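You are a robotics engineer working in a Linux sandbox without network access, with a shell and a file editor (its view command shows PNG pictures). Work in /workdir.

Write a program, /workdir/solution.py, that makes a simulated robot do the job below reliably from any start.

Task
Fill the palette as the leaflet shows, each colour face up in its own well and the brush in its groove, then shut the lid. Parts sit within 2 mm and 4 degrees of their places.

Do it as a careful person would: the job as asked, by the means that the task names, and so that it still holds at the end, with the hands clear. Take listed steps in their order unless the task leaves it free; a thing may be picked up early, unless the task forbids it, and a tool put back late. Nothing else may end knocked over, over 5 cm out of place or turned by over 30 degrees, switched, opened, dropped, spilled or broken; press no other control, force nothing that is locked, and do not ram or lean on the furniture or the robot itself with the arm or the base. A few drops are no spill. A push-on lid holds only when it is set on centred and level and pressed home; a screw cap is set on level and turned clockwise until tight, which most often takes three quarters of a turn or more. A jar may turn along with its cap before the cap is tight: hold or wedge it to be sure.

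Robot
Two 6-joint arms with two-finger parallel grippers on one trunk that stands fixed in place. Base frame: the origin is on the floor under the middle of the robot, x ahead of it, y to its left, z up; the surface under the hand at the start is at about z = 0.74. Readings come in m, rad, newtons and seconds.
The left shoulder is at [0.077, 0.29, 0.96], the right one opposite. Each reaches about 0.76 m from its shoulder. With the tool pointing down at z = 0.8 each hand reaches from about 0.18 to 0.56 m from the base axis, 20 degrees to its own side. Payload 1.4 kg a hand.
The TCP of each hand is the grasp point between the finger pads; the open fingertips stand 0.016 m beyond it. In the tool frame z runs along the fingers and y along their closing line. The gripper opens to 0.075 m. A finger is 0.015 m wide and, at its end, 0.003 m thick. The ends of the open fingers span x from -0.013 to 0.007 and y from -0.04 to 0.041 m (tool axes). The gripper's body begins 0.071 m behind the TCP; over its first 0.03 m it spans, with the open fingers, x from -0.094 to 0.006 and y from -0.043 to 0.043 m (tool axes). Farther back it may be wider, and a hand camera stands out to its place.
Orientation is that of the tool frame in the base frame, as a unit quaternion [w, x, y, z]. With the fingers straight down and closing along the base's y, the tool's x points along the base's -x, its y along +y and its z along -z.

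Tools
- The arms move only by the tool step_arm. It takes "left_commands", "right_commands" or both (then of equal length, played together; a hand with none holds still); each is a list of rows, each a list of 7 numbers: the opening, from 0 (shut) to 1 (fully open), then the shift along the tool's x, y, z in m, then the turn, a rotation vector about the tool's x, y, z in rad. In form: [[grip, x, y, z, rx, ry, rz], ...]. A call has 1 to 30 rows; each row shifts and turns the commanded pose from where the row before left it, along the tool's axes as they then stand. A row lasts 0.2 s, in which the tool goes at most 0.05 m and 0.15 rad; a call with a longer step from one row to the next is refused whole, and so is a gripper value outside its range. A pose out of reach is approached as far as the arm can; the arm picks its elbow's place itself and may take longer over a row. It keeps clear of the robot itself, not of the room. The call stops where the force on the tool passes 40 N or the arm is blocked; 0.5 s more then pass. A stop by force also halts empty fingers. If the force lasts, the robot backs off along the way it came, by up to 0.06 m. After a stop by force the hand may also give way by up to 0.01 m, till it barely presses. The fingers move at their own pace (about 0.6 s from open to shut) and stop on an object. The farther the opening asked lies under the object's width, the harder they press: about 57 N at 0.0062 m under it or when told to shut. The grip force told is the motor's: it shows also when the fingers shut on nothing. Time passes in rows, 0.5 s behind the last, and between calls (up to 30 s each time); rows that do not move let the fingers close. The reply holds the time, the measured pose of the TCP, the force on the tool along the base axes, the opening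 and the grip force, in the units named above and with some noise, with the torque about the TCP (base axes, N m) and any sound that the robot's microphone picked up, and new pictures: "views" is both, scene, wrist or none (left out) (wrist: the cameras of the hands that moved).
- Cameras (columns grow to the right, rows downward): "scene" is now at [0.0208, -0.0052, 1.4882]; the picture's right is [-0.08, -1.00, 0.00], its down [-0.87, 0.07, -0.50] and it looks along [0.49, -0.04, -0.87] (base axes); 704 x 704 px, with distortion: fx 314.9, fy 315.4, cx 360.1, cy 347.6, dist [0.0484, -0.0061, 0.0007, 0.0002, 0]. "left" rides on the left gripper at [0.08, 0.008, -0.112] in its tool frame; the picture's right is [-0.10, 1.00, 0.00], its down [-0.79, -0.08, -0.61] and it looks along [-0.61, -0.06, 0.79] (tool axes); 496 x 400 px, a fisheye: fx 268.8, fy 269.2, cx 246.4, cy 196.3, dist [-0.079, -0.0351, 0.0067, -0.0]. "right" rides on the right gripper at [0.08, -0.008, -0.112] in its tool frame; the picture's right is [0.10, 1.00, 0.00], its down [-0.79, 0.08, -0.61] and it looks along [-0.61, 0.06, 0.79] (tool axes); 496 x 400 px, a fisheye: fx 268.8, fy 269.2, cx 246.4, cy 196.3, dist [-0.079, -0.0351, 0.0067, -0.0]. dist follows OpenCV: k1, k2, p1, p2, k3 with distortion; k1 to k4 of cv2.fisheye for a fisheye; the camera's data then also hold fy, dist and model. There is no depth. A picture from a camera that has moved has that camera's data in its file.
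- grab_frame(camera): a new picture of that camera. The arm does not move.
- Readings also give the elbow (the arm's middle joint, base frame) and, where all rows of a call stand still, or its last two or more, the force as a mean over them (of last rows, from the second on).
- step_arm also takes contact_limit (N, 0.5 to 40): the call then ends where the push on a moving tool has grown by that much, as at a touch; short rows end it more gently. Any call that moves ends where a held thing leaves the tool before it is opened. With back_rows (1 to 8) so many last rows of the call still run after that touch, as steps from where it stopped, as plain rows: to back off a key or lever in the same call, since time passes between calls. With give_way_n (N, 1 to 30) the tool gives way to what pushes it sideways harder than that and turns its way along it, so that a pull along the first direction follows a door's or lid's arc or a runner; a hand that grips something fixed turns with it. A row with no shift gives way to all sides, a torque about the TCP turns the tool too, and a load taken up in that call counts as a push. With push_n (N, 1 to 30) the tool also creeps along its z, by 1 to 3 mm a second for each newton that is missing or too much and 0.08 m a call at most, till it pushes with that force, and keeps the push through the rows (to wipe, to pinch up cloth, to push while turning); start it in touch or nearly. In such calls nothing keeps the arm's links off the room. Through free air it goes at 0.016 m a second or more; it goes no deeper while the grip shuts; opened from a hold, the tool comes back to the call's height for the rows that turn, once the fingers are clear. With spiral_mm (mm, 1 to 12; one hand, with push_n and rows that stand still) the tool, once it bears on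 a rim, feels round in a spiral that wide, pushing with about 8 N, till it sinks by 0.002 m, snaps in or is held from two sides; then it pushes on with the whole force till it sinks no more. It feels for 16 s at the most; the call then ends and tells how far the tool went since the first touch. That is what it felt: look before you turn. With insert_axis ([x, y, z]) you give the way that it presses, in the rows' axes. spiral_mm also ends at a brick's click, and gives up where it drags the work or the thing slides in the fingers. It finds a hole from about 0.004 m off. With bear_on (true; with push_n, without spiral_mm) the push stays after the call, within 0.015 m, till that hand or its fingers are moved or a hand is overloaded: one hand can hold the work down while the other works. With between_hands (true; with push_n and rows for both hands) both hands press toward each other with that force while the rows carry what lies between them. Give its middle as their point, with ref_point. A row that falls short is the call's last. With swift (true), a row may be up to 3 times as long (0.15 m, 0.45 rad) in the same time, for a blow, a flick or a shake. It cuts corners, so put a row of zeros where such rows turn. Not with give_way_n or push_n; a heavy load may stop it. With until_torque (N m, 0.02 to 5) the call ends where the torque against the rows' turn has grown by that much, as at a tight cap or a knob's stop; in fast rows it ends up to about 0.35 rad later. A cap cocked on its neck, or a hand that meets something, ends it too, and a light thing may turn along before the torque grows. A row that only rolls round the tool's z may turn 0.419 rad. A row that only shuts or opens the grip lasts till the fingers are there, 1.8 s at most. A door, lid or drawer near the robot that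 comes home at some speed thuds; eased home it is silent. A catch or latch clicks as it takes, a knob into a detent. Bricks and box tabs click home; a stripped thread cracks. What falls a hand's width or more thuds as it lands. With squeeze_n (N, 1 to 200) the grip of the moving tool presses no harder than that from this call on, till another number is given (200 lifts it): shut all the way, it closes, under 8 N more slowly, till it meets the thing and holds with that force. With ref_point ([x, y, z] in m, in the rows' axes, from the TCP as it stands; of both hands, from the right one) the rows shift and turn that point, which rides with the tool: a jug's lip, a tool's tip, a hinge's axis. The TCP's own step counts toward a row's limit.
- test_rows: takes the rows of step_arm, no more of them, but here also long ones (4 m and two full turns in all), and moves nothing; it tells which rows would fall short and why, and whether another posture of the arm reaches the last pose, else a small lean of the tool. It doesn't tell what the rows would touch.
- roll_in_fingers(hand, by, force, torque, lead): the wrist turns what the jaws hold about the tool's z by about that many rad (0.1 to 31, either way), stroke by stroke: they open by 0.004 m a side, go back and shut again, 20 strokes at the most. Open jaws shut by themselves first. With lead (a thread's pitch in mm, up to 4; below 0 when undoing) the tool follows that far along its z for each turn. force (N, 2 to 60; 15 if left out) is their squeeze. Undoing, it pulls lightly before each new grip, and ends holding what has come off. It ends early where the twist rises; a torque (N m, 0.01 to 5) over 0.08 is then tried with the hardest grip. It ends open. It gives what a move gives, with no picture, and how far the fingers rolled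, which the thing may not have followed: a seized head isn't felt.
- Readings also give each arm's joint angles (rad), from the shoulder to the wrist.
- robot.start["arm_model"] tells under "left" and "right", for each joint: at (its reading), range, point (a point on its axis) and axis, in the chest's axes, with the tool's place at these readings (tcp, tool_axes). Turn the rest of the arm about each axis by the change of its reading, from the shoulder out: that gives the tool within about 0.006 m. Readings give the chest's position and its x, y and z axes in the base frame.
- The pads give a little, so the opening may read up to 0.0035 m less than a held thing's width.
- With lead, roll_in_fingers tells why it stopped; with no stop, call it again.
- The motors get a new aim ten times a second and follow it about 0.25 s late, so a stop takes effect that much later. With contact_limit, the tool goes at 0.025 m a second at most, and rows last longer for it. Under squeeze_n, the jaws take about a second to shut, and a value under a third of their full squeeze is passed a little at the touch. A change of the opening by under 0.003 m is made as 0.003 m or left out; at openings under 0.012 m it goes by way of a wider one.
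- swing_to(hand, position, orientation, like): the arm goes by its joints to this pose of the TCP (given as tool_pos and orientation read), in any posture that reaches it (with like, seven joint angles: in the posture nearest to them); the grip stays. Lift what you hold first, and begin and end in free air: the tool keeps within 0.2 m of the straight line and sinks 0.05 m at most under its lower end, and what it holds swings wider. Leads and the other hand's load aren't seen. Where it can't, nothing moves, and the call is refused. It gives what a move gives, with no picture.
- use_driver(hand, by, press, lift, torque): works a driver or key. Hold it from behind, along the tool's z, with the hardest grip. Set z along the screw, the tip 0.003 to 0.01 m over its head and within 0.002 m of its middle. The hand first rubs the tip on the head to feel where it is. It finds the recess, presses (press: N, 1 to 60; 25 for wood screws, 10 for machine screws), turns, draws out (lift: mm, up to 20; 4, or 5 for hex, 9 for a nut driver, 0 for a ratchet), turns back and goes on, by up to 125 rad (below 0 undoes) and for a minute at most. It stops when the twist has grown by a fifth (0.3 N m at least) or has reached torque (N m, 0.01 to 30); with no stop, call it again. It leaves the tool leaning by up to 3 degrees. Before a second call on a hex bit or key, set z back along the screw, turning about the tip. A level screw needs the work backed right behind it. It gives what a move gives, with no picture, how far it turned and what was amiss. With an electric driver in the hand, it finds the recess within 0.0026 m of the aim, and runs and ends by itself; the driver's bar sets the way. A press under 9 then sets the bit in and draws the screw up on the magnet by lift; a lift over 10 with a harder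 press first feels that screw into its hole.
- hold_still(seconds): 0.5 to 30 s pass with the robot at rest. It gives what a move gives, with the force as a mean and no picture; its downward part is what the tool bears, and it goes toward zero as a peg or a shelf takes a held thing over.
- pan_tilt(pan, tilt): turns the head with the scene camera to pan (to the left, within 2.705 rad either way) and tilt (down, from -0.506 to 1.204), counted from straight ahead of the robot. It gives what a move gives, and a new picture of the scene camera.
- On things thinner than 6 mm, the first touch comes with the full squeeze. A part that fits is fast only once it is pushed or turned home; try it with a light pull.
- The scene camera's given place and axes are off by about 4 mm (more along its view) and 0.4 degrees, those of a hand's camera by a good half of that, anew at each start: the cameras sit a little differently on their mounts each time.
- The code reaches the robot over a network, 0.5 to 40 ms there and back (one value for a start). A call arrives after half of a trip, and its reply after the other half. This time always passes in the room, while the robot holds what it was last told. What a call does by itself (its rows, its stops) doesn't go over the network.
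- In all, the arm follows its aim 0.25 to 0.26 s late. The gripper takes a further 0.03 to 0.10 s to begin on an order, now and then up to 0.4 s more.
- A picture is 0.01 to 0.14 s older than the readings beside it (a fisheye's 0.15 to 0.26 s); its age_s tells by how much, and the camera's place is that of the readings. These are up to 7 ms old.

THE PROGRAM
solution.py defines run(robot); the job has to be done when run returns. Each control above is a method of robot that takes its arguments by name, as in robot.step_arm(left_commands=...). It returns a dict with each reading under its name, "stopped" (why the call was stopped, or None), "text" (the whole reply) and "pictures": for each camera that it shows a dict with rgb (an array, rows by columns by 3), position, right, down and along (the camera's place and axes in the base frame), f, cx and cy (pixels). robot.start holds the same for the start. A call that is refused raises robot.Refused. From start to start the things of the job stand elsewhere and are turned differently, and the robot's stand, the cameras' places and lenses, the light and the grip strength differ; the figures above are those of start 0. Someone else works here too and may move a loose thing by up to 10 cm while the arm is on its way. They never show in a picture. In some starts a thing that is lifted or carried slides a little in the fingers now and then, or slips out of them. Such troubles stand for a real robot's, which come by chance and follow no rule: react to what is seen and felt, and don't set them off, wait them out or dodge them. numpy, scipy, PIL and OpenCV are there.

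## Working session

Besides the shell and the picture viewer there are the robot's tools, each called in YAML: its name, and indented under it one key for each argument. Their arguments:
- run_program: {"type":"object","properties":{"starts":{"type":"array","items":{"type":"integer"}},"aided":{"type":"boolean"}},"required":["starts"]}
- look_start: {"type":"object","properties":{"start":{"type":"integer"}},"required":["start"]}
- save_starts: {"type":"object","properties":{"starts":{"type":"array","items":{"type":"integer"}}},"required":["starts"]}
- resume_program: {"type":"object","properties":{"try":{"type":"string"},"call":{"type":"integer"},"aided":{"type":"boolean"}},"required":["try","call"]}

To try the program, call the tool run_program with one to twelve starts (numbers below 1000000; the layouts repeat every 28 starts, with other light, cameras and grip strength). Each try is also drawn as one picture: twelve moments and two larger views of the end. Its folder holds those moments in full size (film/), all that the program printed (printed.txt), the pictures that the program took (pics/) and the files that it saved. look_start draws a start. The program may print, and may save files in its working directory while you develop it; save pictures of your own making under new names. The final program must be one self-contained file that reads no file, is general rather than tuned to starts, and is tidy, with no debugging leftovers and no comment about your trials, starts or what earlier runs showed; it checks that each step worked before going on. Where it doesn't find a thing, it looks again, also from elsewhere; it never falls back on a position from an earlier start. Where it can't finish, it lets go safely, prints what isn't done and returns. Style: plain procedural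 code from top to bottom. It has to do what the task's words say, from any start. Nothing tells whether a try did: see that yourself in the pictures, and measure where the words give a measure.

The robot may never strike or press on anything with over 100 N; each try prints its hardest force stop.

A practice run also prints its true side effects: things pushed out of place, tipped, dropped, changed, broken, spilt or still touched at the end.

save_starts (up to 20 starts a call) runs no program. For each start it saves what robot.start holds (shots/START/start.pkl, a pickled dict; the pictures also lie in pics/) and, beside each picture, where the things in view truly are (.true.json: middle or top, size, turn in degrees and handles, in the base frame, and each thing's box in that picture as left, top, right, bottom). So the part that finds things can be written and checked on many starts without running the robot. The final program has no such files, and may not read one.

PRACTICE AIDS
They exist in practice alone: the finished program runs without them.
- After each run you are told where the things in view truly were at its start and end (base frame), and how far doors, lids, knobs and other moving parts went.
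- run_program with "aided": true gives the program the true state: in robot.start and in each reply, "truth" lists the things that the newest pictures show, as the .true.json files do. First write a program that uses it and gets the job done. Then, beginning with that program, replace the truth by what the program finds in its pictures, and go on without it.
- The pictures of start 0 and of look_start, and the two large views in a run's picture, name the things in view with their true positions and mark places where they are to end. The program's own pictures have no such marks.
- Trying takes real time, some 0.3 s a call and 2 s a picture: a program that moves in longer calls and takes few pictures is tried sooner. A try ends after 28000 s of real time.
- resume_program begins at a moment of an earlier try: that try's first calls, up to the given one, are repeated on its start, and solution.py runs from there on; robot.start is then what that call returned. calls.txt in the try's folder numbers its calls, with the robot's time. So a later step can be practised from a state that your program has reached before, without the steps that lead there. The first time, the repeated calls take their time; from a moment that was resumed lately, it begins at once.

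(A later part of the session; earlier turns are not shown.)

View /workdir/view/a.png

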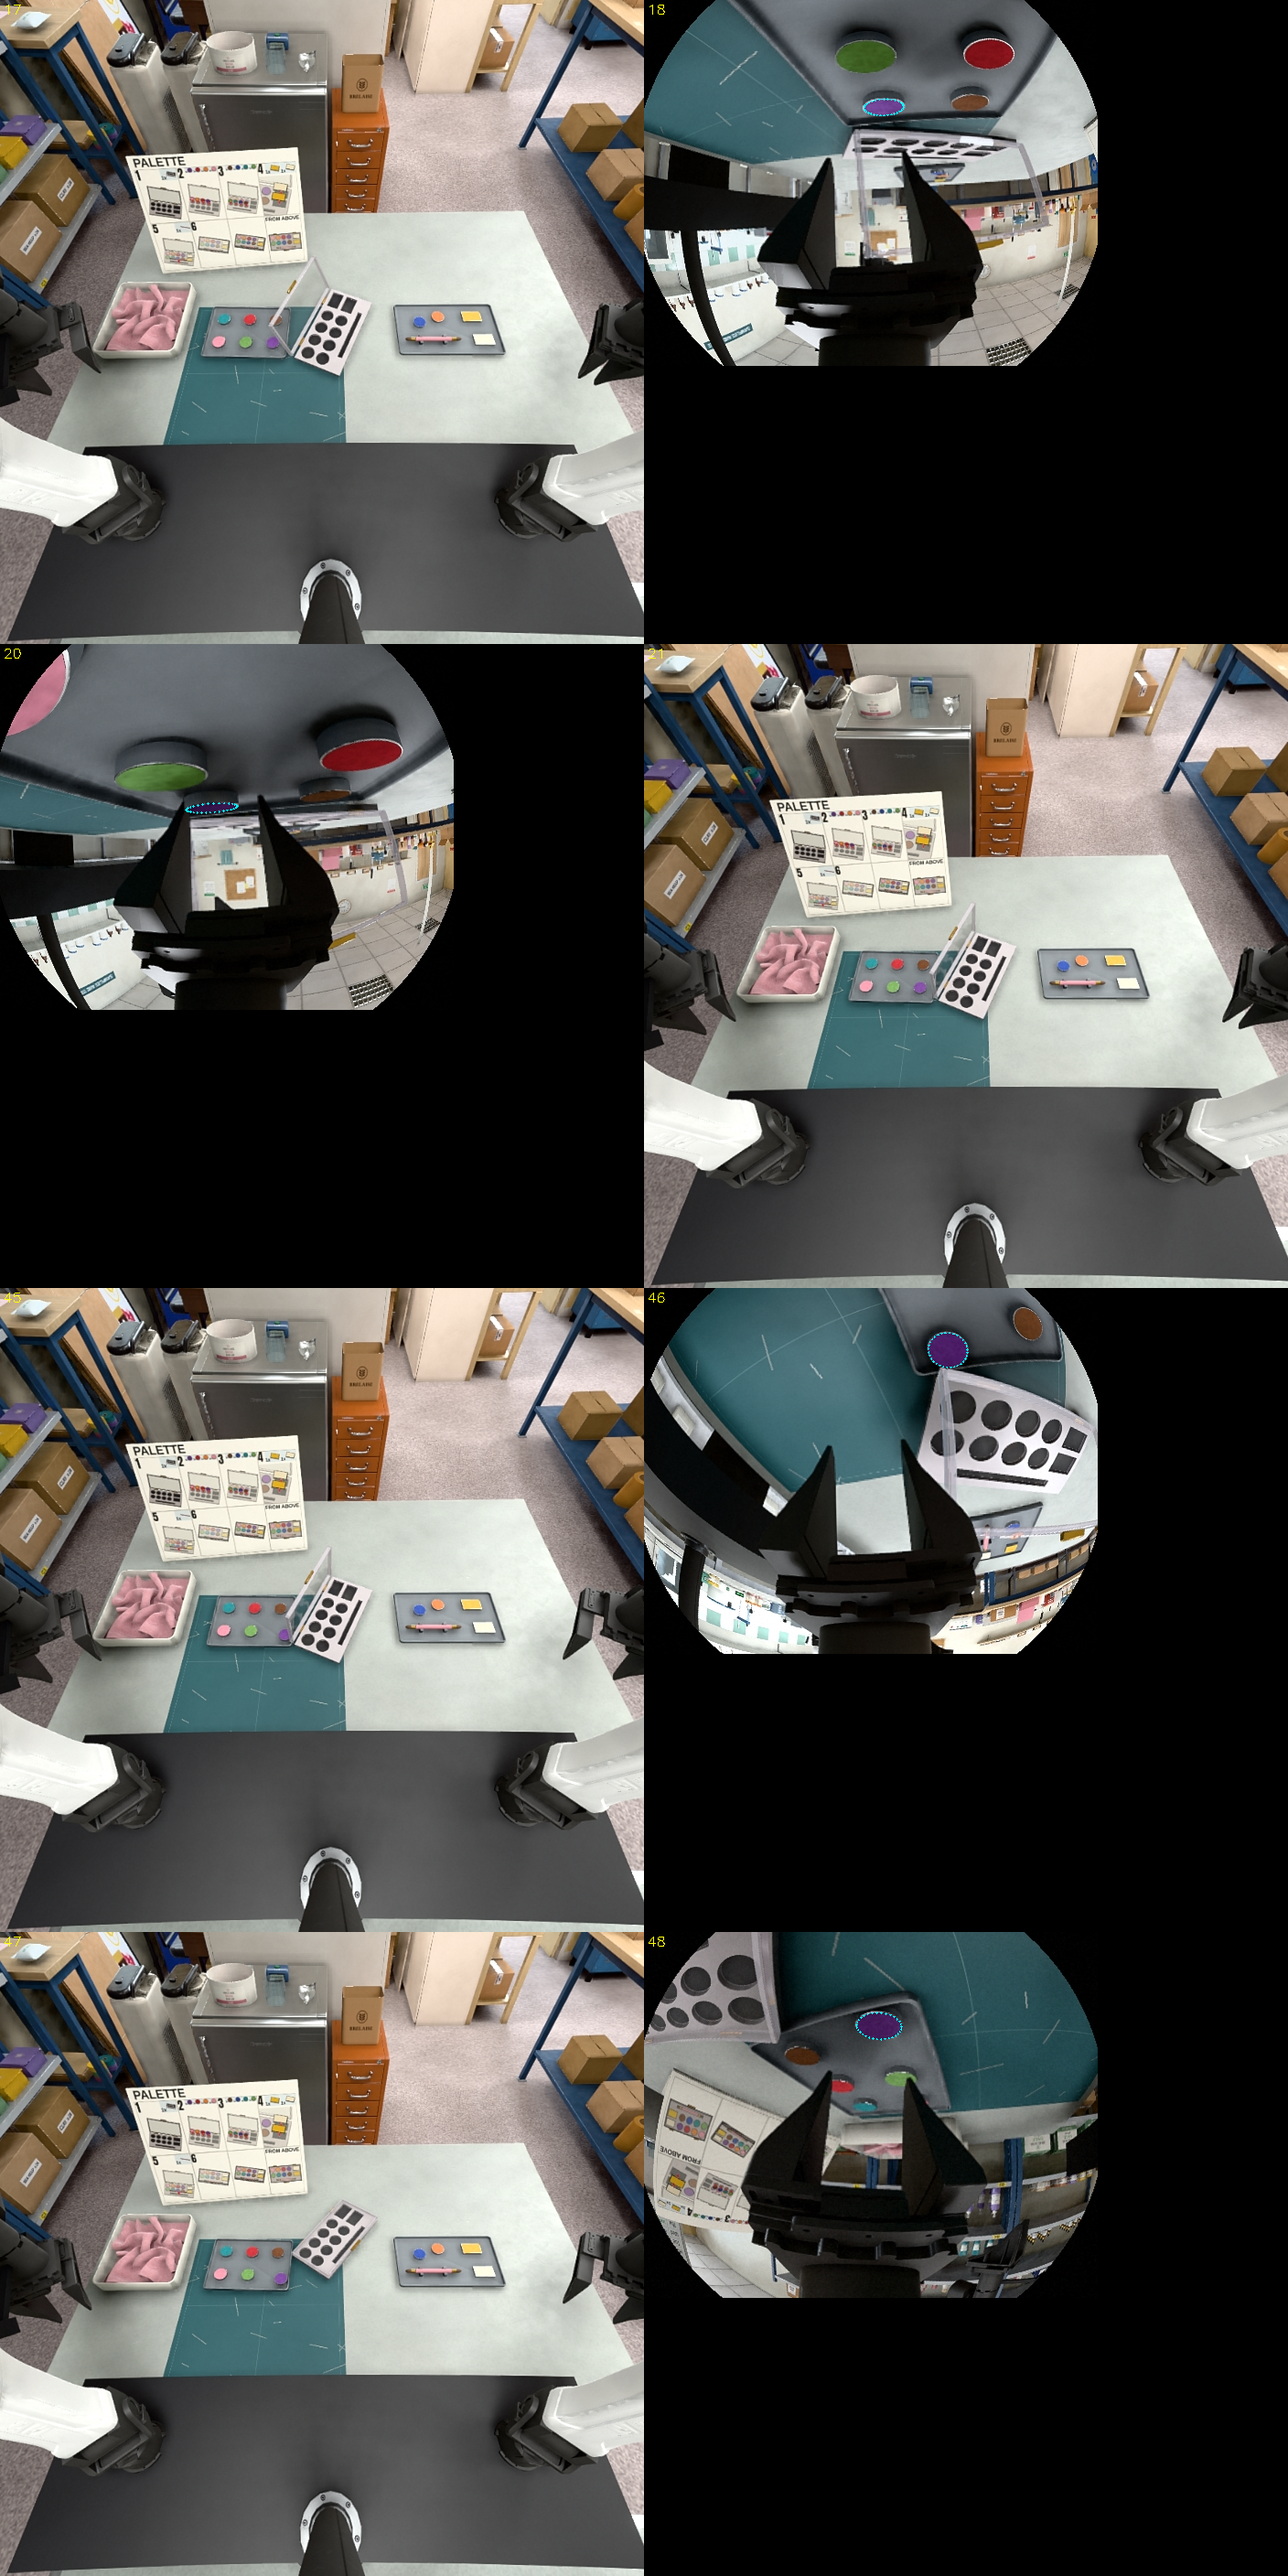

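```bash
cd /workdir; cat src/c_plan.py; ls -d runs/*_start{12,40,68,96,124,152,180,208,236} 2>/dev/null
```

```text
# ---------------------------------------------------------------- reach and room
# An aim is (x, y, z, yaw, lean, roll) of the fingertips. Yaw is the way from the hand's
# camera to the fingers, lean tips the fingers that way, roll tips them sideways.

def aim_poses(aims):
    aims = np.atleast_2d(aims)
    poses = np.tile(np.eye(4), (len(aims), 1, 1))
    poses[:, :3, :3] = Rotation.from_euler("ZYX", aims[:, 3:] * [1, -1, 1]).as_matrix() @ POINTING_DOWN
    poses[:, :3, 3] = aims[:, :3] - poses[:, :3, :3] @ TIP
    return poses


def aim_of(hand, pose):
    yaw, lean, roll = Rotation.from_matrix(pose[:3, :3] @ POINTING_DOWN).as_euler("ZYX")
    tip = carry(pose, TIP)
    return unwound(hand, np.r_[tip, yaw, -lean, roll])


def unwound(hand, aims):
    """The same aims with their yaw counted from the way in which the arm reaches out."""
    aims = np.array(aims, float)
    outward = np.arctan2(aims[..., 1] - hand.shoulder[1], aims[..., 0] - hand.shoulder[0])
    aims[..., 3] = outward + wrap(aims[..., 3] - outward)
    return aims


def spare_reach(hand, poses):
    """How far each pose lies within the arm's limits, in m; a radian counts as 0.1 m."""
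    axes = poses[:, :3, :3]
    wrist = poses[:, :3, 3] + axes @ WRIST - hand.shoulder
    outward = unit(wrist * [1, 1, 0])
    sideways = np.einsum("ni,nij->nj", np.cross(UP, outward), axes)
    pitch = np.arctan2((outward * axes[:, :, 2]).sum(1), -axes[:, 2, 2])
    radial = np.hypot(wrist[:, 0], wrist[:, 1]) - SHOULDER_OFFSET - WRIST_LINK * np.sin(pitch)
    height = wrist[:, 2] + WRIST_LINK * np.cos(pitch)
    span = np.hypot(radial, height)
    bend = np.arccos(np.clip((span ** 2 + FOREARM ** 2 - UPPER_ARM ** 2) / (2 * span * FOREARM), -1, 1))
    wrist_bend = np.arctan2(height, radial) - bend - pitch + np.pi / 2
    wrist_turn = abs(np.arctan2(sideways[:, 0], sideways[:, 1]))
    corners = np.vstack([box_points([0.097], [-0.024, 0.024], [-0.095, -0.13]),
                         box_points([-0.094, 0.008], [-0.046, 0.046], [-0.101])])
    x, _, z = (axes @ corners.T + poses[:, :3, 3:]).transpose(1, 0, 2)
    off_trunk = 2 * np.maximum(x - TRUNK_FRONT, z - TRUNK_TOP).min(1)
    return np.min([UPPER_ARM + FOREARM - span, span - 0.14, 0.1 * (WRIST_BEND_LIMIT - wrist_bend),
                   0.1 * (WRIST_TURN_LIMIT - wrist_turn), off_trunk], 0)


def hull_points(opening):
    """Points all over the gripper, its camera and the wrist, in the tool frame."""
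    fingers = [finger_points(opening, side, np.arange(0, 0.081, 0.016)) for side in (-1, 1)]
    body = box_points(np.linspace(-0.094, 0.008, 6), np.linspace(-0.046, 0.046, 5), [-0.068, -0.085, -0.101])
    camera = box_points([0.062, 0.097], [-0.024, 0, 0.024], [-0.095, -0.13])
    stalk = box_points([0.0, 0.02, 0.04], [-0.012, 0.012], [-0.11, -0.14])
    motor = np.vstack([outline(ROUND, (0.033, 0.033), 0.025)[0] + [WRIST[0], 0, z]
                       for z in np.arange(-0.12, -0.23, -0.025)])
    return np.vstack([*fingers, body, camera, stalk, motor])


def lid_frame(angle):
    """The lid in the case's frame: x along the hinge, y away from it, z out of its inner face."""
    return frame((0, HINGE_Y, 0), turn([np.pi - angle, 0, 0]))


def lid_room(case, poses, points):
    """For each pose of the tool, the gap between these points of it and the lid."""
    middle = case.pose @ lid_frame(case.lid) @ frame((0, LID_LENGTH / 2, -LID_THICKNESS / 2))
    relative = (inverse(middle) @ poses).astype(np.float32)
    inside = relative[:, :3, :3] @ np.float32(points.T) + relative[:, :3, 3:]
    half = np.float32([CASE_HALF[0], LID_LENGTH / 2, LID_THICKNESS / 2])[:, None]
    return np.sqrt(np.square(np.maximum(abs(inside) - half, 0)).sum(1).min(1))


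def lean_cost(lean):
    return (lean / 0.45) ** 2 + (lean / 0.65) ** 8


def awkwardness(hand, case, poses, opening):
    """A cost for working in each pose; infinite out of reach or too near the lid."""
    spare = np.minimum(spare_reach(hand, poses), spare_reach(hand, shifted(poses, 0.02 * UP)))
    room = lid_room(case, poses, hull_points(opening))
    lean = np.arccos(np.clip(-poses[:, 2, 2], -1, 1))
    cost = lean_cost(lean) + (np.maximum(0.036 - spare, 0) / 0.012) ** 2
    cost += (np.maximum(0.035 - room, 0) / 0.013) ** 2 + (np.maximum(0.011 - room, 0) / 0.003) ** 2
    # Leaning brings the camera low, so it should then hang toward the robot, over bare table.
    cost += np.maximum(lean - 0.4, 0) * 8 * poses[:, 1, 0] ** 2
    return np.where((spare > 0.002) & (room > 0.001) & (lean < MOST_LEAN), cost, np.inf)


def grasp_of(shape, grip_turn, lean):
    """A way to hold a part: the tool's pose in the part's frame, and the part's width between the jaws."""
    return SimpleNamespace(tool=aim_poses([0, 0, -shape.bite, grip_turn, lean, 0])[0],
                           turn=grip_turn, lean=lean, width=2 * shape.half[0 if grip_turn else 1])


def between_jaws(grasp, tool):
    """The nearest pose of the tool in the held part's frame that the shut jaws allow."""
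    forward, left, _ = turn(UP * grasp.turn).T
    tip = carry(tool, TIP)
    return aim_poses([*(tip - left * (left @ tip)), grasp.turn, np.arctan2(forward @ tool[:3, 2], -tool[2, 2]), 0])[0]


def best_taking(job, hand, part, grasp):
    """How best to take the part, as (cost, its turned pose). Ways like failed ones cost more."""
    turned = np.array([part.pose @ flat_frame(0, 0, 0, angle) for angle in part.shape.turns])
    tools = turned @ grasp.tool
    costs = awkwardness(hand, job.case, tools, grasp.width + 0.012)
    costs += 30 * clutter(job.scene, part, tools, grasp.width)
    sight = np.linspace(hand.mount[:3, 3], TIP, 20)
    costs += 400 * np.maximum(0.02 - lid_room(job.case, shifted(tools, 0.02 * UP), sight), 0)
    for failed in part.failed:
        apart = Rotation.from_matrix(failed[:3, :3].T @ tools[:, :3, :3]).magnitude()
        costs += (1.5 + 0.4 * costs) * np.exp(-(apart / 0.35) ** 2)
    return costs.min(), turned[costs.argmin()]


def laid_on_rim(part, angle, offset=(0, 0, 0)):
    """The part's pose in the case's frame when it lies level with its well's rim."""
    return shifted(flat_frame(*part.well, part.shape.height, angle), offset)


def best_entry(hand, case, part, grasp, favoured=None):
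    """How best to bring the part to its well, as (cost, the angle by which it is turned there)."""
    angles = part.shape.turns
    tools = np.array([case.pose @ laid_on_rim(part, angle) @ grasp.tool for angle in angles])
    costs = np.mean([awkwardness(hand, case, tools @ frame((0, aside, 0)), grasp.width + 0.005)
                     for aside in (-ROUND.aside, ROUND.aside)], 0)
    best = np.argmin(costs - (angles == favoured))
    return costs[best], angles[best]


def plan_push(hand, case, part, way, short):
    """How the shut fingertips push a part that is so short of its well along way.

    Gives the cost, and the pose in the case's frame at which they would touch the seated part.
    """
    askew, leans, rolls = box_points(np.radians(np.arange(0, 360, 15)), np.radians(np.arange(0, 46, 5)), [0]).T
    poses = aim_poses(np.c_[np.zeros((len(askew), 3)), np.arctan2(way[1], way[0]) + askew, leans, rolls])
    ends = box_points(np.linspace(TIP_BACK, TIP_FRONT, 8), [-0.0025, 0.0025], TIP[2] - np.array([0, 0.002, 0.004]))
    for pose in poses:
        points = carry(pose, ends)
        points = points[points[:, 2] < points[:, 2].min() + 0.005]
        leading = points[points @ way > (points @ way).max() - 0.001].mean(0)
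        pose[:3, 3] += np.r_[part.well - way[:2] * part.shape.half - leading[:2], PUSH_HEIGHT - points[:, 2].min()]
    costs = np.mean([awkwardness(hand, case, case.pose @ shifted(poses, -back * way), 0)
                     for back in (0, short + part.shape.aside)], 0)
    # A finger's flat side pushes best, its edge less well and its corner worst.
    costs += np.cos(askew) ** 2 + 1.5 * np.sin(2 * askew) ** 2
    return costs.min(), poses[costs.argmin()]


def hardest_step(job, shift):
    """The cost of the hardest well that is left to fill, or of the lid, with the case so shifted."""
    case = SimpleNamespace(pose=shifted(job.case.pose, shift), lid=job.case.lid)
    wells = [min(best_entry(hand, case, part, grasp_of(part.shape, grip_turn, lean))[0] + lean_cost(lean)
                 for hand in job.hands for grip_turn in part.shape.grip_turns
                 for lean in np.radians(np.arange(0, 46, 5)))
             for part in job.parts if not part.placed]
    lid = min((cost for cost, *_ in lid_pushes(job, case, LID_BEARINGS[:1])), default=np.inf)
    return max([*wells, 1.6 * lid])


def plan_case_pull(job, hand):
    """Where to pinch a wall beside an empty well, as (cost, pose in the case's frame)."""
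    wells = np.array([part.well for part in job.parts if part.shape is ROUND and not part.placed])
    walls = [(np.array([x, -0.0535]), np.array([0, 1]), 1.0) for x in (-0.05, 0, 0.05)]
    walls += [((a + b) / 2, b - a, 0.0) for a in wells for b in wells if 0 < np.linalg.norm(b - a) < 0.045]
    poses = aim_poses([[*middle, -0.003, np.arctan2(across[1], across[0]) + yaw, lean, 0] for middle, across, _ in walls
                       for yaw in (-np.pi / 2, np.pi / 2) for lean in np.radians([0, 10, 20, 30])])
    costs = np.repeat([cost for *_, cost in walls], 8)
    for shift in (np.zeros(3), CASE_PULL):
        case = SimpleNamespace(pose=shifted(job.case.pose, shift), lid=job.case.lid)
        costs = costs + awkwardness(hand, case, case.pose @ poses, WALL_OPENING)
    costs += (((job.case.pose @ poses)[:, 1, 3] - job.case.pose[1, 3]) / 0.04) ** 2
    return costs.min(), poses[costs.argmin()]


def plan_front_view(hand, part):
    """Where the tool's camera sees the brush aslant from the case's front, as (cost, pose)."""
    seat = hand.case.pose @ seat_of(part)
    aims = np.array([[*carry(seat, place), yaw_of(seat) + yaw, lean, 0]
                     for place in box_points(np.arange(-0.09, 0.1, 0.03), np.arange(-0.13, 0, 0.03), [0.04])
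                     for yaw in np.radians(np.arange(0, 181, 15)) for lean in np.radians([0, 12, 24, 36])])
    poses = aim_poses(aims)
    eyes = carry(inverse(seat), (poses @ hand.mount)[:, :3, 3])
    costs = awkwardness(hand, hand.case, poses, hand.opening) + (np.linalg.norm(eyes, axis=1) / 0.1) ** 2
    costs += ((np.arctan2(-eyes[:, 1], eyes[:, 2]) - 0.87) / 0.1) ** 2
    wanted = carry(seat, box_points(np.linspace(-0.06, 0.06, 7), [-0.012, 0.008, 0.04], [0]))
    on_tool = (wanted - poses[:, None, :3, 3]) @ poses[:, :3, :3]
    pixels = project(hand.view, carry(hand.view.tool, on_tool.reshape(-1, 3)))
    costs += 30 * (1 - sample(hand.view.free, pixels.reshape(len(poses), -1, 2)).mean(1))
    return costs.min(), poses[costs.argmin()]


def ways_to_hold(job, part):
    """All pairs of hand and grasp, and what it costs each of them to bring the part into its well."""
    ways = [(hand, grasp_of(part.shape, grip_turn, lean)) for hand in job.hands
            for grip_turn in part.shape.grip_turns for lean in np.radians(np.arange(-5, 46, 5))]
    return ways, np.array([best_entry(hand, hand.case, part, grasp)[0] for hand, grasp in ways])


def plan_transfer(job, part):
    """Choose hand and grasp, as (hand, grasp, whether the part is first set down again)."""
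    ways, entering = ways_to_hold(job, part)
    taking = np.array([best_taking(job, hand, part, grasp)[0] for hand, grasp in ways])
    afresh = np.min(entering + [lean_cost(grasp.lean) for _, grasp in ways])
    stop_over = taking.min() + STOP_OVER_COST * (1 + 2 * part.set_downs) + afresh < np.min(taking + entering)
    costs = taking if stop_over else taking + entering
    job.dev_costs = np.round([np.min(taking + entering), taking.min(), entering.min()], 1)  #DEV
    return (*ways[costs.argmin()], stop_over) if np.isfinite(costs.min()) else None


def plan_set_down(job, hand):
    """The tool's pose for leaving the held part where it can then be taken in the best way."""
    part = hand.held
    ways, entering = ways_to_hold(job, part)
    taker, grasp = ways[np.argmin(entering + [lean_cost(grasp.lean) for _, grasp in ways])]
    spots, spot_costs = free_spots(job.scene, job.case, part)
    turned = np.array([flat_frame(*spot, TABLE_Z + part.shape.height, angle)
                       for spot in spots for angle in ROUND.turns])
    leaving = awkwardness(hand, job.case, turned @ hand.grasp.tool, hand.grasp.width + 0.005)
    taking = awkwardness(taker, job.case, turned @ grasp.tool, grasp.width + 0.012).reshape(len(spots), -1)
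    taking = np.min([np.roll(taking, round(angle / ROUND.turns[1]), 1) for angle in part.shape.turns], 0)
    costs = leaving + (np.minimum(taking, 50) + spot_costs[:, None]).ravel()
    say("spot cost", costs.min().round(1), leaving[costs.argmin()].round(1), taking.ravel()[costs.argmin()].round(1), taker.name)  #DEV
    return turned[costs.argmin()] @ hand.grasp.tool


def stand_off(hand, case, pose, opening, rise):
    """A pose so far above this one, and aside if the lid or the arm's reach calls for it."""
    steps = np.arange(-0.04, 0.041, 0.01)
    shifts = box_points(steps, steps, [rise])
    poses = np.array([shifted(pose, shift) for shift in shifts])
    lack = np.maximum(0.034 - lid_room(case, poses, hull_points(opening)), 0)
    lack += 2 * np.maximum(0.014 - spare_reach(hand, poses), 0)
    return poses[np.argmin(lack + 0.2 * np.linalg.norm(shifts[:, :2], axis=1))]


def aims_between(start, goal, pace):
    count = int(np.linalg.norm((goal - start) * AIM_SCALE) / pace) + 1
    return np.linspace(start, goal, count + 1)[1:]


def find_route(hand, case, start, goal, points):
    """Aims that lead from start to goal within reach and clear of the lid, or None.

    A held part is carried low where that can be done, lest it fall far.
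    """
    def margins(aims):
        poses = aim_poses(aims)
        return np.c_[lid_room(case, poses, points), spare_reach(hand, poses)]

    def passable(a, b):
        aims = aims_between(a, b, 0.012)
        wanted = np.array([0.035, 0.012])
        for end, margin in zip((start, goal), at_ends):
            away = np.linalg.norm((aims - end) * AIM_SCALE, axis=1)[:, None]
            wanted = np.minimum(wanted, margin - 0.003 + away * [0.15, 0.03])
        return (margins(aims) >= wanted).all()

    at_ends = margins([start, goal])
    ways = box_points([-0.09, -0.04, 0, 0.04], [-0.08, -0.04, 0, 0.04, 0.08], [0])
    vias = [end + np.r_[way, 0, 0, 0] for end in (start, goal) for way in ways]
    for x, y, share in box_points([0.21, 0.27, 0.35], np.linspace(-0.36, 0.36, 9), [0, 0.5, 1]):
        vias.append(np.r_[x, y, (start + share * (goal - start))[2:]])
    vias = np.vstack([vias, np.array(vias) * [1, 1, 0, 1, 1, 1] + [0, 0, OVER_THE_LID, 0, 0, 0]])
    nodes = np.vstack([start, goal, vias[(margins(vias) > [0.03, 0.008]).all(1)]])
    lengths = np.linalg.norm((nodes[:, None] - nodes) * AIM_SCALE, axis=2) + 0.02
    if hand.held:
        lengths += 0.5 * (np.maximum.outer(nodes[:, 2], nodes[:, 2]) >= OVER_THE_LID)
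    passed = set()
    while True:
        toward_goal = dijkstra(lengths, indices=1, return_predecessors=True)[1]
        if toward_goal[0] < 0:
            return None
        path = [0]
        while path[-1] != 1:
            path.append(toward_goal[path[-1]])
        for leg in zip(path, path[1:]):
            if leg not in passed and not passable(*nodes[list(leg)]):
                lengths[leg] = lengths[leg[::-1]] = np.inf
                break
            passed.add(leg)
        else:
            return nodes[path]


def plan_lid_push(hand, case, along, depth):
    """Aims by which the shut fingers lead the lid down from behind, as (cost, aims).

    They bear on it so far along the hinge, and so deep within its free edge.
    """
    points = np.vstack([hull_points(0), *(finger_points(0, side, np.arange(0, 0.08, 0.004)) for side in (-1, 1))])
    gaps, leans, _ = box_points(np.arange(0.002, 0.06, 0.003), np.radians(np.arange(0, 61, 5)), [0]).T
    total, path = 0.0, []
    for angle in np.linspace(case.lid, 0, 13):
        lid = SimpleNamespace(pose=case.pose, lid=angle)
        tips = carry(case.pose @ lid_frame(angle), np.c_[0 * gaps + along, 0 * gaps + LID_LENGTH - depth,
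                                                         -LID_THICKNESS - gaps])
        outward = np.arctan2(*(tips - hand.shoulder).T[1::-1])
        aims = np.c_[tips, outward, leans, 0 * leans]
        poses = aim_poses(aims)
        spare = np.minimum(spare_reach(hand, poses), spare_reach(hand, shifted(poses, 0.03 * UP)))
        costs = gaps / 0.03 + leans ** 2 + (np.maximum(0.035 - spare, 0) / 0.015) ** 2
        too_low = (leans > MOST_LEAN) & (tips[:, 2] < TABLE_Z + 0.07)
        costs[(lid_room(lid, poses, points) < 0.0005) | (spare < 0) | too_low] = np.inf
        total += costs.min()
        path.append(aims[costs.argmin()])
    return total, np.array(path)


def lid_pushes(job, case, depths):
    """The possible ways to lead the lid down, the best first, each as (cost, aims, hand).

    Bearing on it far from its free edge is safer.
    """
    plans = []
    for hand in job.hands:
        for along, depth, _ in box_points([-0.085, -0.045, 0, 0.045, 0.085], depths, [0]):
            cost, aims = plan_lid_push(hand, case, along, depth)
            if np.isfinite(cost):
                plans.append((cost + 10 * abs(along) - 150 * (depth - depths[0]), aims, hand))
    return sorted(plans, key=lambda plan: plan[0])
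runs/021_start40
runs/022_start40
runs/024_start124
runs/027_start180
runs/028_start180
runs/029_start208
runs/036_start236
runs/042_start40
```

```bash
cd /workdir; cat src/f_job.py
```

```text
# ---------------------------------------------------------------- taking and placing

def grasp_pose(hand, part, grasp, seen, on_case):
    """The tool's pose for taking the part, square to what it lies on."""
    normal = hand.case.pose[:3, 2] if on_case else seen[:3, 2] if tilt_of(seen) < 0.13 else UP
    if part.shape is BRUSH:
        normal = unit(UP - seen[:3, 0] * seen[2, 0])
    sideways = unit(np.cross(normal, seen[:3, 0]))
    position = seen[:3, 3]
    if on_case:
        too_low = part.shape.bite + 0.0005 - carry(inverse(hand.case.pose), position)[2]
        position = position + normal * (too_low if part.shape is BRUSH else max(too_low, 0))
    return frame(position, np.c_[np.cross(sideways, normal), sideways, normal]) @ grasp.tool


def take(job, hand, part, grasp):
    """Pick the part up; tells whether the hand now holds it."""
    on_case = part.loose
    opening = grasp.width + (0.008 if on_case else 0.012)
    pose = best_taking(job, hand, part, grasp)[1]
    part.failed.append(pose @ grasp.tool)
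    above = stand_off(hand, job.case, pose @ grasp.tool, opening, 0.045)
    if not travel(job, hand, job.case, above, grip=opening, look=True):
        return False
    if on_case and not see_case(job, hand, search=True):
        return False
    if on_case and part.shape is not BRUSH:
        check_seat(job, hand, part)
    seen = None if part.placed else see_part(job, hand, part, pose)
    if seen is None:
        part.missed.append(pose)
        return False
    part.missed = []
    say("skew", six(inverse(pose) @ seen), "aim", aim_of(hand, above).round(2))  #DEV
    case = hand.case if on_case else SimpleNamespace(
        pose=shifted(job.case.pose, seen[:3, 3] - pose[:3, 3]), lid=job.case.lid)
    if not np.isfinite(awkwardness(hand, case, grasp_pose(hand, part, grasp, seen, on_case)[None], opening)[0]):
        say("pick infeasible")  #DEV
        return False
    seen = come_round(job, hand, part, grasp, seen, on_case)
    if seen is not None:
        relax(job, hand, 0.7)
        move(job, hand, grip=0, rest=7, squeeze_n=SQUEEZE, look=True)
        hand.held, hand.grasp = part, SimpleNamespace(**{**vars(grasp), "tool": inverse(seen) @ hand.reading})
        if abs(hand.opening - grasp.width) > 0.004 or not see_held(hand):
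            say("BAD GRIP", hand.opening)  #DEV
            hand.held = None
            move(job, hand, grip=opening, rest=3)
        else:
            part.loose = False
            say("shut", hand.opening, six(grasp.tool @ inverse(hand.grasp.tool)), "range %.1f" % hand.dev_range)  #DEV
    back_off(job, hand, case)
    return still_held(hand)


def feel_face(job, hand, part, grasp, seen):
    """Touch the ground beside the pan, which tells its height better than the camera does.

    Gives a point on its face and its normal, or None. A finger that stops high may stand
    on a tray's rim, so the jaws are then narrowed for a second, firmer touch.
    """
    pose = grasp_pose(hand, part, grasp, seen, False)
    normal = seen[:3, 2] if tilt_of(seen) < 0.13 else UP
    for again in (False, True):
        if again:
            relax(job, hand, 1.0)
            if settle(job, hand, shifted(pose, 0.007 * UP), (0.001, 0.002), in_air=True):
                return None
            move(job, hand, grip=grasp.width + 0.005, rest=3)
        beside = pose[:3, 3] - hand.reading[:3, 3]
        if not touch_down(job, hand, beside * [0.7, 0.7, 1] - 0.005 * UP, 0.02, stalls=1 + again):
            say("NO TOUCH")  #DEV
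            return None
        face = lowest_tip(hand, normal) + normal * (part.shape.height + 0.0004)
        if (face - seen[:3, 3]) @ normal < (0.0065 if again else 0.003):
            return face, normal
        say("STOPPED HIGH %.1f" % ((face - seen[:3, 3]) @ normal * 1000), hand.force, (strain_of(hand) * 1000).round(1))  #DEV
    return None


def come_round(job, hand, part, grasp, seen, on_case):
    """Bring the open fingers round the part; gives its pose, or None if that fails."""
    def goal():
        return grasp_pose(hand, part, grasp, seen, on_case)

    def look_again(point=None, normal=None):
        move(job, hand, look=True)
        now = track_part(hand, part, seen, loose_slack(part.shape))
        if now is None or part.shape is BRUSH:
            return now
        if on_case:
            return pose_on_case(hand, part, now) if see_case(job, hand) else None
        return now if point is None else on_ray(hand.view, now, point, normal)

    if settle(job, hand, shifted(goal(), 0.011 * UP), (0.002, 0.002), in_air=True):
        return None
    seen = look_again()
    if seen is not None and part.shape is not BRUSH and not on_case:
        face = feel_face(job, hand, part, grasp, seen)
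        if face is None:
            return None
        dev_before = seen  #DEV
        seen = look_again(*face)
        say("touch", None if seen is None else six(inverse(dev_before) @ seen), "F", hand.force[2], "cmd", ((hand.command - hand.reading)[:3, 3] * 1000).round(1))  #DEV
        relax(job, hand, 1.0)
    for _ in range(3):
        if seen is None or settle(job, hand, goal(), (0.0012, 0.0009)):
            return None
        seen = look_again(seen[:3, 3])
        if seen is not None:
            miss = (carry(hand.reading, TIP) - carry(goal(), TIP)) @ seen[:3, :3]
            say("round", (miss * 1000).round(1), SETTLE[-2:])  #DEV
            if np.hypot(*miss[:2]) < 0.002 and abs(miss[2]) < 0.0013:
                return seen
    return None


def still_held(hand):
    if hand.held and hand.opening < hand.grasp.width - 0.004:
        say("SLIPPED OUT", hand.held.name, hand.reading[:3, 3].round(3))  #DEV
        hand.held = None
    return hand.held is not None


def let_go(job, hand, case):
    relax(job, hand)
    move(job, hand, grip=hand.grasp.width + 0.005, rest=3)
    hand.held = None
    back_off(job, hand, case, look=True)


def set_down(job, hand):
    """Leave the held part on bare table, to be taken afresh."""
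    part = hand.held
    for _ in range(2):
        pose = plan_set_down(job, hand)
        say("set down at", aim_of(hand, pose).round(2))  #DEV
        if travel(job, hand, job.case, shifted(pose, CARRY_HEIGHT * UP)) or not still_held(hand):
            break
        back_off(job, hand, job.case)
    if still_held(hand):
        touch_down(job, hand, (0.012 - CARRY_HEIGHT) * UP, 0.06)
        part.pose, part.failed = hand.reading @ inverse(hand.grasp.tool), []
        part.set_downs += 1
        let_go(job, hand, job.case)


def approach_well(job, hand):
    """Carry the part to a look at the case from near its well; gives its angle there, or None."""
    part, angle = hand.held, None
    for _ in range(4):
        cost, best = best_entry(hand, hand.case, part, hand.grasp, angle)
        if not np.isfinite(cost):
            say("entry infeasible")  #DEV
            return None
        if angle is not None and abs(wrap(best - angle)) < 0.2:
            return best
        angle = best
        pose = hand.case.pose @ laid_on_rim(part, angle) @ hand.grasp.tool
        above = stand_off(hand, hand.case, pose, hand.opening, CARRY_HEIGHT - 0.004)
        arrived = travel(job, hand, hand.case, above, watch=True, look=True)
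        if not still_held(hand) or (arrived and not see_held(hand)):
            return None
        if not (arrived and case_is_near(job, hand)):
            angle = None
            if not survey(job):
                return None
        else:  #DEV
            say("case skew", six(inverse(job.case.pose) @ hand.case.pose), "%.2f" % hand.dev_share, "aim", aim_of(hand, above).round(2), "cost %.1f" % cost)  #DEV
    return None


def ways_home(hand, angle):
    """Along which ways, in the case's frame, a finger and then the shut tips are to push the held part home.

    A way that is not needed is zero.
    """
    part = hand.held
    forward, left, _ = turn(UP * (angle + hand.grasp.turn)).T
    sideways = left * np.copysign(part.shape is not BRUSH, left[1])
    if part.shape is ROUND:
        return sideways, np.zeros(3)
    return sideways, min(forward, -forward,
                         key=lambda way: plan_push(hand, hand.case, part, way, part.shape.aside)[0] - way[1])


def dev_off(hand, angle):  #DEV
    tip = carry(inverse(hand.case.pose), lowest_tip(hand, hand.case.pose[:3, 2]))[2]  #DEV
    return six(inverse(hand.case.pose @ laid_on_rim(hand.held, 0)) @ hand.reading @ inverse(hand.grasp.tool) @ flat_frame(0, 0, 0, -angle)) + " tip %.1f range %.1f share %.2f room %.0f" % (tip * 1000, hand.dev_range, hand.dev_share, 1000 * lid_room(hand.case, hand.reading[None], hull_points(hand.opening))[0])  #DEV
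def lay_on_rim(job, hand, angle, offset):
    """Lower the held part onto its well's rim, so far off its middle; tells whether that worked."""
    def goal(gap):
        return hand.case.pose @ laid_on_rim(hand.held, angle, offset + gap * UP) @ hand.grasp.tool

    for gap, slack in [(0.01, (0.002, 0.002))] + [(0.004, (0.001, 0.0015))] * 3:
        if settle(job, hand, goal(gap), slack, in_air=True):
            return False
        move(job, hand, look=True)
        if not (see_held(hand) and see_case(job, hand)):
            return False
        if gap < 0.005 and np.linalg.norm(carry(goal(gap), TIP)[:2] - carry(hand.reading, TIP)[:2]) < 0.0015:
            break
    return not settle(job, hand, goal(0.001), (0.001, 0.001), tries=6)


def lower_fingers(job, hand, pose, opening):
    """Bring the fingers down to this pose in the case's frame, looking on the way; tells whether they got there."""
    above = stand_off(hand, hand.case, hand.case.pose @ pose, opening, CARRY_HEIGHT)
    if not (travel(job, hand, hand.case, above, watch=True, grip=opening, look=True) and case_is_near(job, hand)):
        return False
    for rise in (0.014, 0.008):
        before = hand.case.pose
        if settle(job, hand, shifted(before @ pose, rise * UP), (0.002, 0.002), in_air=True):
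            return False
        move(job, hand, look=True)
        if not (see_case(job, hand) and close_to(hand.case.pose, before, 0.008, 0.05)):
            return False
    return not settle(job, hand, hand.case.pose @ pose, (0.002, 0.001), tries=6)


def push_home(job, hand, part, way, short):
    """Push a part that lies so short of its well along way with the shut fingertips."""
    cost, pose = plan_push(hand, hand.case, part, way, short)
    say("push", part.name, way.round(1), "%.1f cost %.1f" % (short * 1000, cost), aim_of(hand, hand.case.pose @ pose).round(2), "askew %.0f" % np.degrees(wrap(yaw_of(pose @ frame(axes=POINTING_DOWN)) - np.arctan2(way[1], way[0]))))  #DEV
    if not np.isfinite(cost):
        return
    if lower_fingers(job, hand, shifted(pose, -(short + part.shape.aside) * way), 0):
        sweep(job, hand, shifted(pose, 0.005 * way), way)
        move(job, hand, look=True)  #DEV
        say("pushed", " ".join(hand.dev_seq), dev_truth(part))  #DEV
    back_off(job, hand, hand.case)


def work_in(job, hand, part, way):
    """Push the part, which the hand has just left at its well, till it is seen to be seated."""
    lookout, opening, short = inverse(hand.case.pose) @ hand.command, hand.grip, part.shape.aside
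    for _ in range(4):
        if way.any():
            push_home(job, hand, part, way, short)
            if part.shape is not BRUSH:
                travel(job, hand, hand.case, hand.case.pose @ lookout, grip=opening, look=True)
        off = check_seat(job, hand, part)
        if part.placed or off is None or np.linalg.norm(off[:2, 3]) > 0.015:
            return
        way, short = way_to_seat(part, off)


def insert(job, hand):
    """Put the held part into its well.

    The arm cannot hit a well that is so tight. So the part is laid on the rim, a little aside,
    and pushed across: it tips into the well, whose wall then guides it home.
    """
    part = hand.held
    for _ in range(3):
        angle = approach_well(job, hand)
        if angle is None:
            return
        sideways, lengthways = ways_home(hand, angle)
        if lay_on_rim(job, hand, angle, -part.shape.aside * (sideways + lengthways)):
            say("laid", sideways.round(1), lengthways.round(1), dev_off(hand, angle), SETTLE[-3:])  #DEV
            move(job, hand, grip=hand.grasp.width + 0.005, rest=3)
            hand.held, part.pose, part.loose = None, job.case.pose @ seat_of(part), True
            move(job, hand, look=True)  #DEV
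            say("released", dev_truth(part))  #DEV
            if sideways.any():
                end = laid_on_rim(part, angle, 0.005 * sideways - part.shape.aside * lengthways) @ hand.grasp.tool
                sweep(job, hand, end, sideways)
                move(job, hand, look=True)  #DEV
                say("swept", " ".join(hand.dev_seq), dev_truth(part))  #DEV
            back_off(job, hand, hand.case, look=True)
            work_in(job, hand, part, lengthways)
            return
        back_off(job, hand, hand.case)
        if not still_held(hand):
            return


def pull_case_nearer(job):
    """Pinch a wall of the case and draw it a little toward the robot."""
    cost, pinch, hand = min(((*plan_case_pull(job, hand), hand) for hand in job.hands), key=lambda plan: plan[0])
    say("PULL", hand.name, cost, six(pinch))  #DEV
    if not np.isfinite(cost):
        return
    if lower_fingers(job, hand, pinch, WALL_OPENING):
        move(job, hand, grip=0, rest=7, squeeze_n=SQUEEZE)
        start = hand.reading
        say("pinched", hand.opening)  #DEV
        for _ in range(30 if hand.opening > 0.003 else 0):
            job.pulled = True
            gone = hand.reading[:3, 3] - start[:3, 3]
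            say("  ", (gone * 1000).round(1), (strain_of(hand) * 1000).round(), hand.opening, hand.force)  #DEV
            if gone @ unit(CASE_PULL) > np.linalg.norm(CASE_PULL) or hand.opening < 0.003:
                break
            step = 0.004 * unit(CASE_PULL) - np.clip(0.5 * (gone[2] - 0.001), -0.002, 0.002) * UP
            if move(job, hand, [shifted(hand.command, step)]):
                break
        relax(job, hand, 0.8)
        move(job, hand, grip=WALL_OPENING, rest=3)
        note_case(job, shifted(job.case.pose, (hand.reading - start)[:3, 3] * [1, 1, 0]))
    back_off(job, hand, hand.case)


def bring_within_reach(job):
    """Pull the case nearer if a step is hard to reach and that helps; a second time only if it must be."""
    for _ in range(3):
        if job.in_reach is job.case:
            return
        cost = hardest_step(job, np.zeros(3))
        say("hardest %.1f" % cost)  #DEV
        if cost > HOPELESS_COST or (cost > HARD_COST and not job.pulled and hardest_step(job, CASE_PULL) < 0.8 * cost):
            pull_case_nearer(job)
            survey(job)
        else:
            job.in_reach = job.case


def transfer(job, part, search):
    """One go at bringing the part into its well, or at least to a better place for that."""
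    bring_within_reach(job)
    found = survey(job, part)
    if search or not found:
        found = note_place(job, part, find_part_from_hands(job, part)) or found
    if found and part.shape is BRUSH and part.loose:
        check_seat(job, None, part)
        found = not part.placed and survey(job, part)
    plan = plan_transfer(job, part) if found else None
    if plan is None:
        say("no plan")  #DEV
        return
    hand, grasp, stop_over = plan
    say("==", part.name, hand.name, "turn %.1f" % grasp.turn, "lean %.0f" % np.degrees(np.arccos(-grasp.tool[2, 2])), "stop" * int(stop_over), job.dev_costs)  #DEV
    if take(job, hand, part, grasp) and not stop_over:
        insert(job, hand)
    if still_held(hand):
        set_down(job, hand)


# ---------------------------------------------------------------- the lid

def lower_lid(job, hand, aims):
    """Lead the lid most of the way down from behind; tells whether the hand has gone that way."""
    case = job.case
    behind = shifted(aim_poses(aims[0])[0], 0.025 * case.pose[:3, 1])
    if not travel(job, hand, case, stand_off(hand, case, behind, 0, 0.05), grip=0):
        return False
    job.scene = head_view(job.robot.grab_frame(camera="scene")["pictures"]["scene"])
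    dev_scene(job.scene)  #DEV
    now = find_case_from_head(job)
    if now is not None and not close_to(now, case.pose, 0.015, 0.1):
        return False
    hand.heard = ""
    move(job, hand, [behind], pace=0.008)
    move(job, hand, aim_poses(aims[:-2]), pace=0.008)
    return True


def press_lid(job, hand):
    """Press the lowered lid near its front edge; tells whether its catch has clicked."""
    def tip_on_case():
        return carry(inverse(hand.case.pose) @ hand.reading, TIP)

    down = SimpleNamespace(pose=job.case.pose, lid=0.0)
    presses = np.array([[*carry(down.pose, [x, -0.045, 0.025]), aim_of(hand, hand.command)[3], lean, 0]
                        for x in np.arange(-0.06, 0.061, 0.02) for lean in np.radians(np.arange(0, 41, 5))])
    costs = awkwardness(hand, down, aim_poses(presses), 0)
    costs += 20 * abs(carry(inverse(down.pose), presses[:, :3])[:, 0])
    move(job, hand, aim_poses(presses[costs.argmin()]), pace=0.01, look=True)
    seen = see_case(job, hand, search=True)  # It shows through its lid.
    say("over lid", seen, "%.2f" % hand.dev_share, (tip_on_case() * 1000).round(1))  #DEV
    forward = np.clip(tip_on_case()[1] + 0.048, -0.015, 0.015) if seen else 0.0
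    touch_down(job, hand, -forward * down.pose[:3, 1], 0.03)
    missed_lid = seen and tip_on_case()[2] < LID_THICKNESS
    say("on lid?", not missed_lid, (tip_on_case() * 1000).round(1), hand.heard, hand.force)  #DEV
    for _ in range(0 if missed_lid else 30):
        if "click" in hand.heard or move(job, hand, [shifted(hand.command, -0.004 * UP)], rest=2):
            break
    say("pressed", hand.force, hand.heard)  #DEV
    back_off(job, hand, down)
    if "click" in hand.heard:
        job.case = down
    return job.case is down


def shut_lid(job):
    """Shut the lid, in another way after two failed goes; tells whether its catch has clicked."""
    for go in range(6):
        plans = lid_pushes(job, job.case, LID_BEARINGS) if survey(job) else []
        if plans:
            _, aims, hand = plans[go // 2 % len(plans)]
            say("lid", hand.name, "%.1f" % _, aims[0].round(2), (carry(inverse(job.case.pose), aims[-1, :3]) * 1000).round())  #DEV
            if lower_lid(job, hand, aims) and press_lid(job, hand):
                return True
    return False


# ---------------------------------------------------------------- the job

def fill(job):
    """Bring the parts into their wells in the leaflet's order; tells whether all are in."""
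    for part in job.parts:
        for go in range(MOST_TRIES):
            if not part.placed:
                transfer(job, part, search=go % 5 == 4)
                dev_save()  #DEV
        if not part.placed:
            return False
    return True


def run(robot):
    parts = [SimpleNamespace(name=name, shape=shape, well=well, colour=colour, pose=None,
                             placed=False, loose=False, failed=[], missed=[], set_downs=0)
             for name, (shape, well, colour) in LEAFLET.items()]
    hands = [new_hand(robot.start, "left", 1), new_hand(robot.start, "right", -1)]
    job = SimpleNamespace(robot=robot, hands=hands, parts=parts, scene=None,
                          case=None, case_score=0, in_reach=None, pulled=False)
    if not survey(job):
        print("Nothing is done: the palette was not found.")
        return
    for hand in hands:
        calibrate(job, hand)
    filled = fill(job)
    if filled and survey(job):
        for part in parts:
            if well_is_empty(job, part):
                say("NOT IN WELL?", part.name)  #DEV
                part.placed, part.loose = False, True
        filled = fill(job)
    shut = filled and shut_lid(job)
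    for hand in hands:
        park(job, hand)
    survey(job)  #DEV
    dev_save()  #DEV
    if not shut:
        print("Not done:", ", ".join([part.name for part in parts if not part.placed] + ["shutting the lid"]))
```

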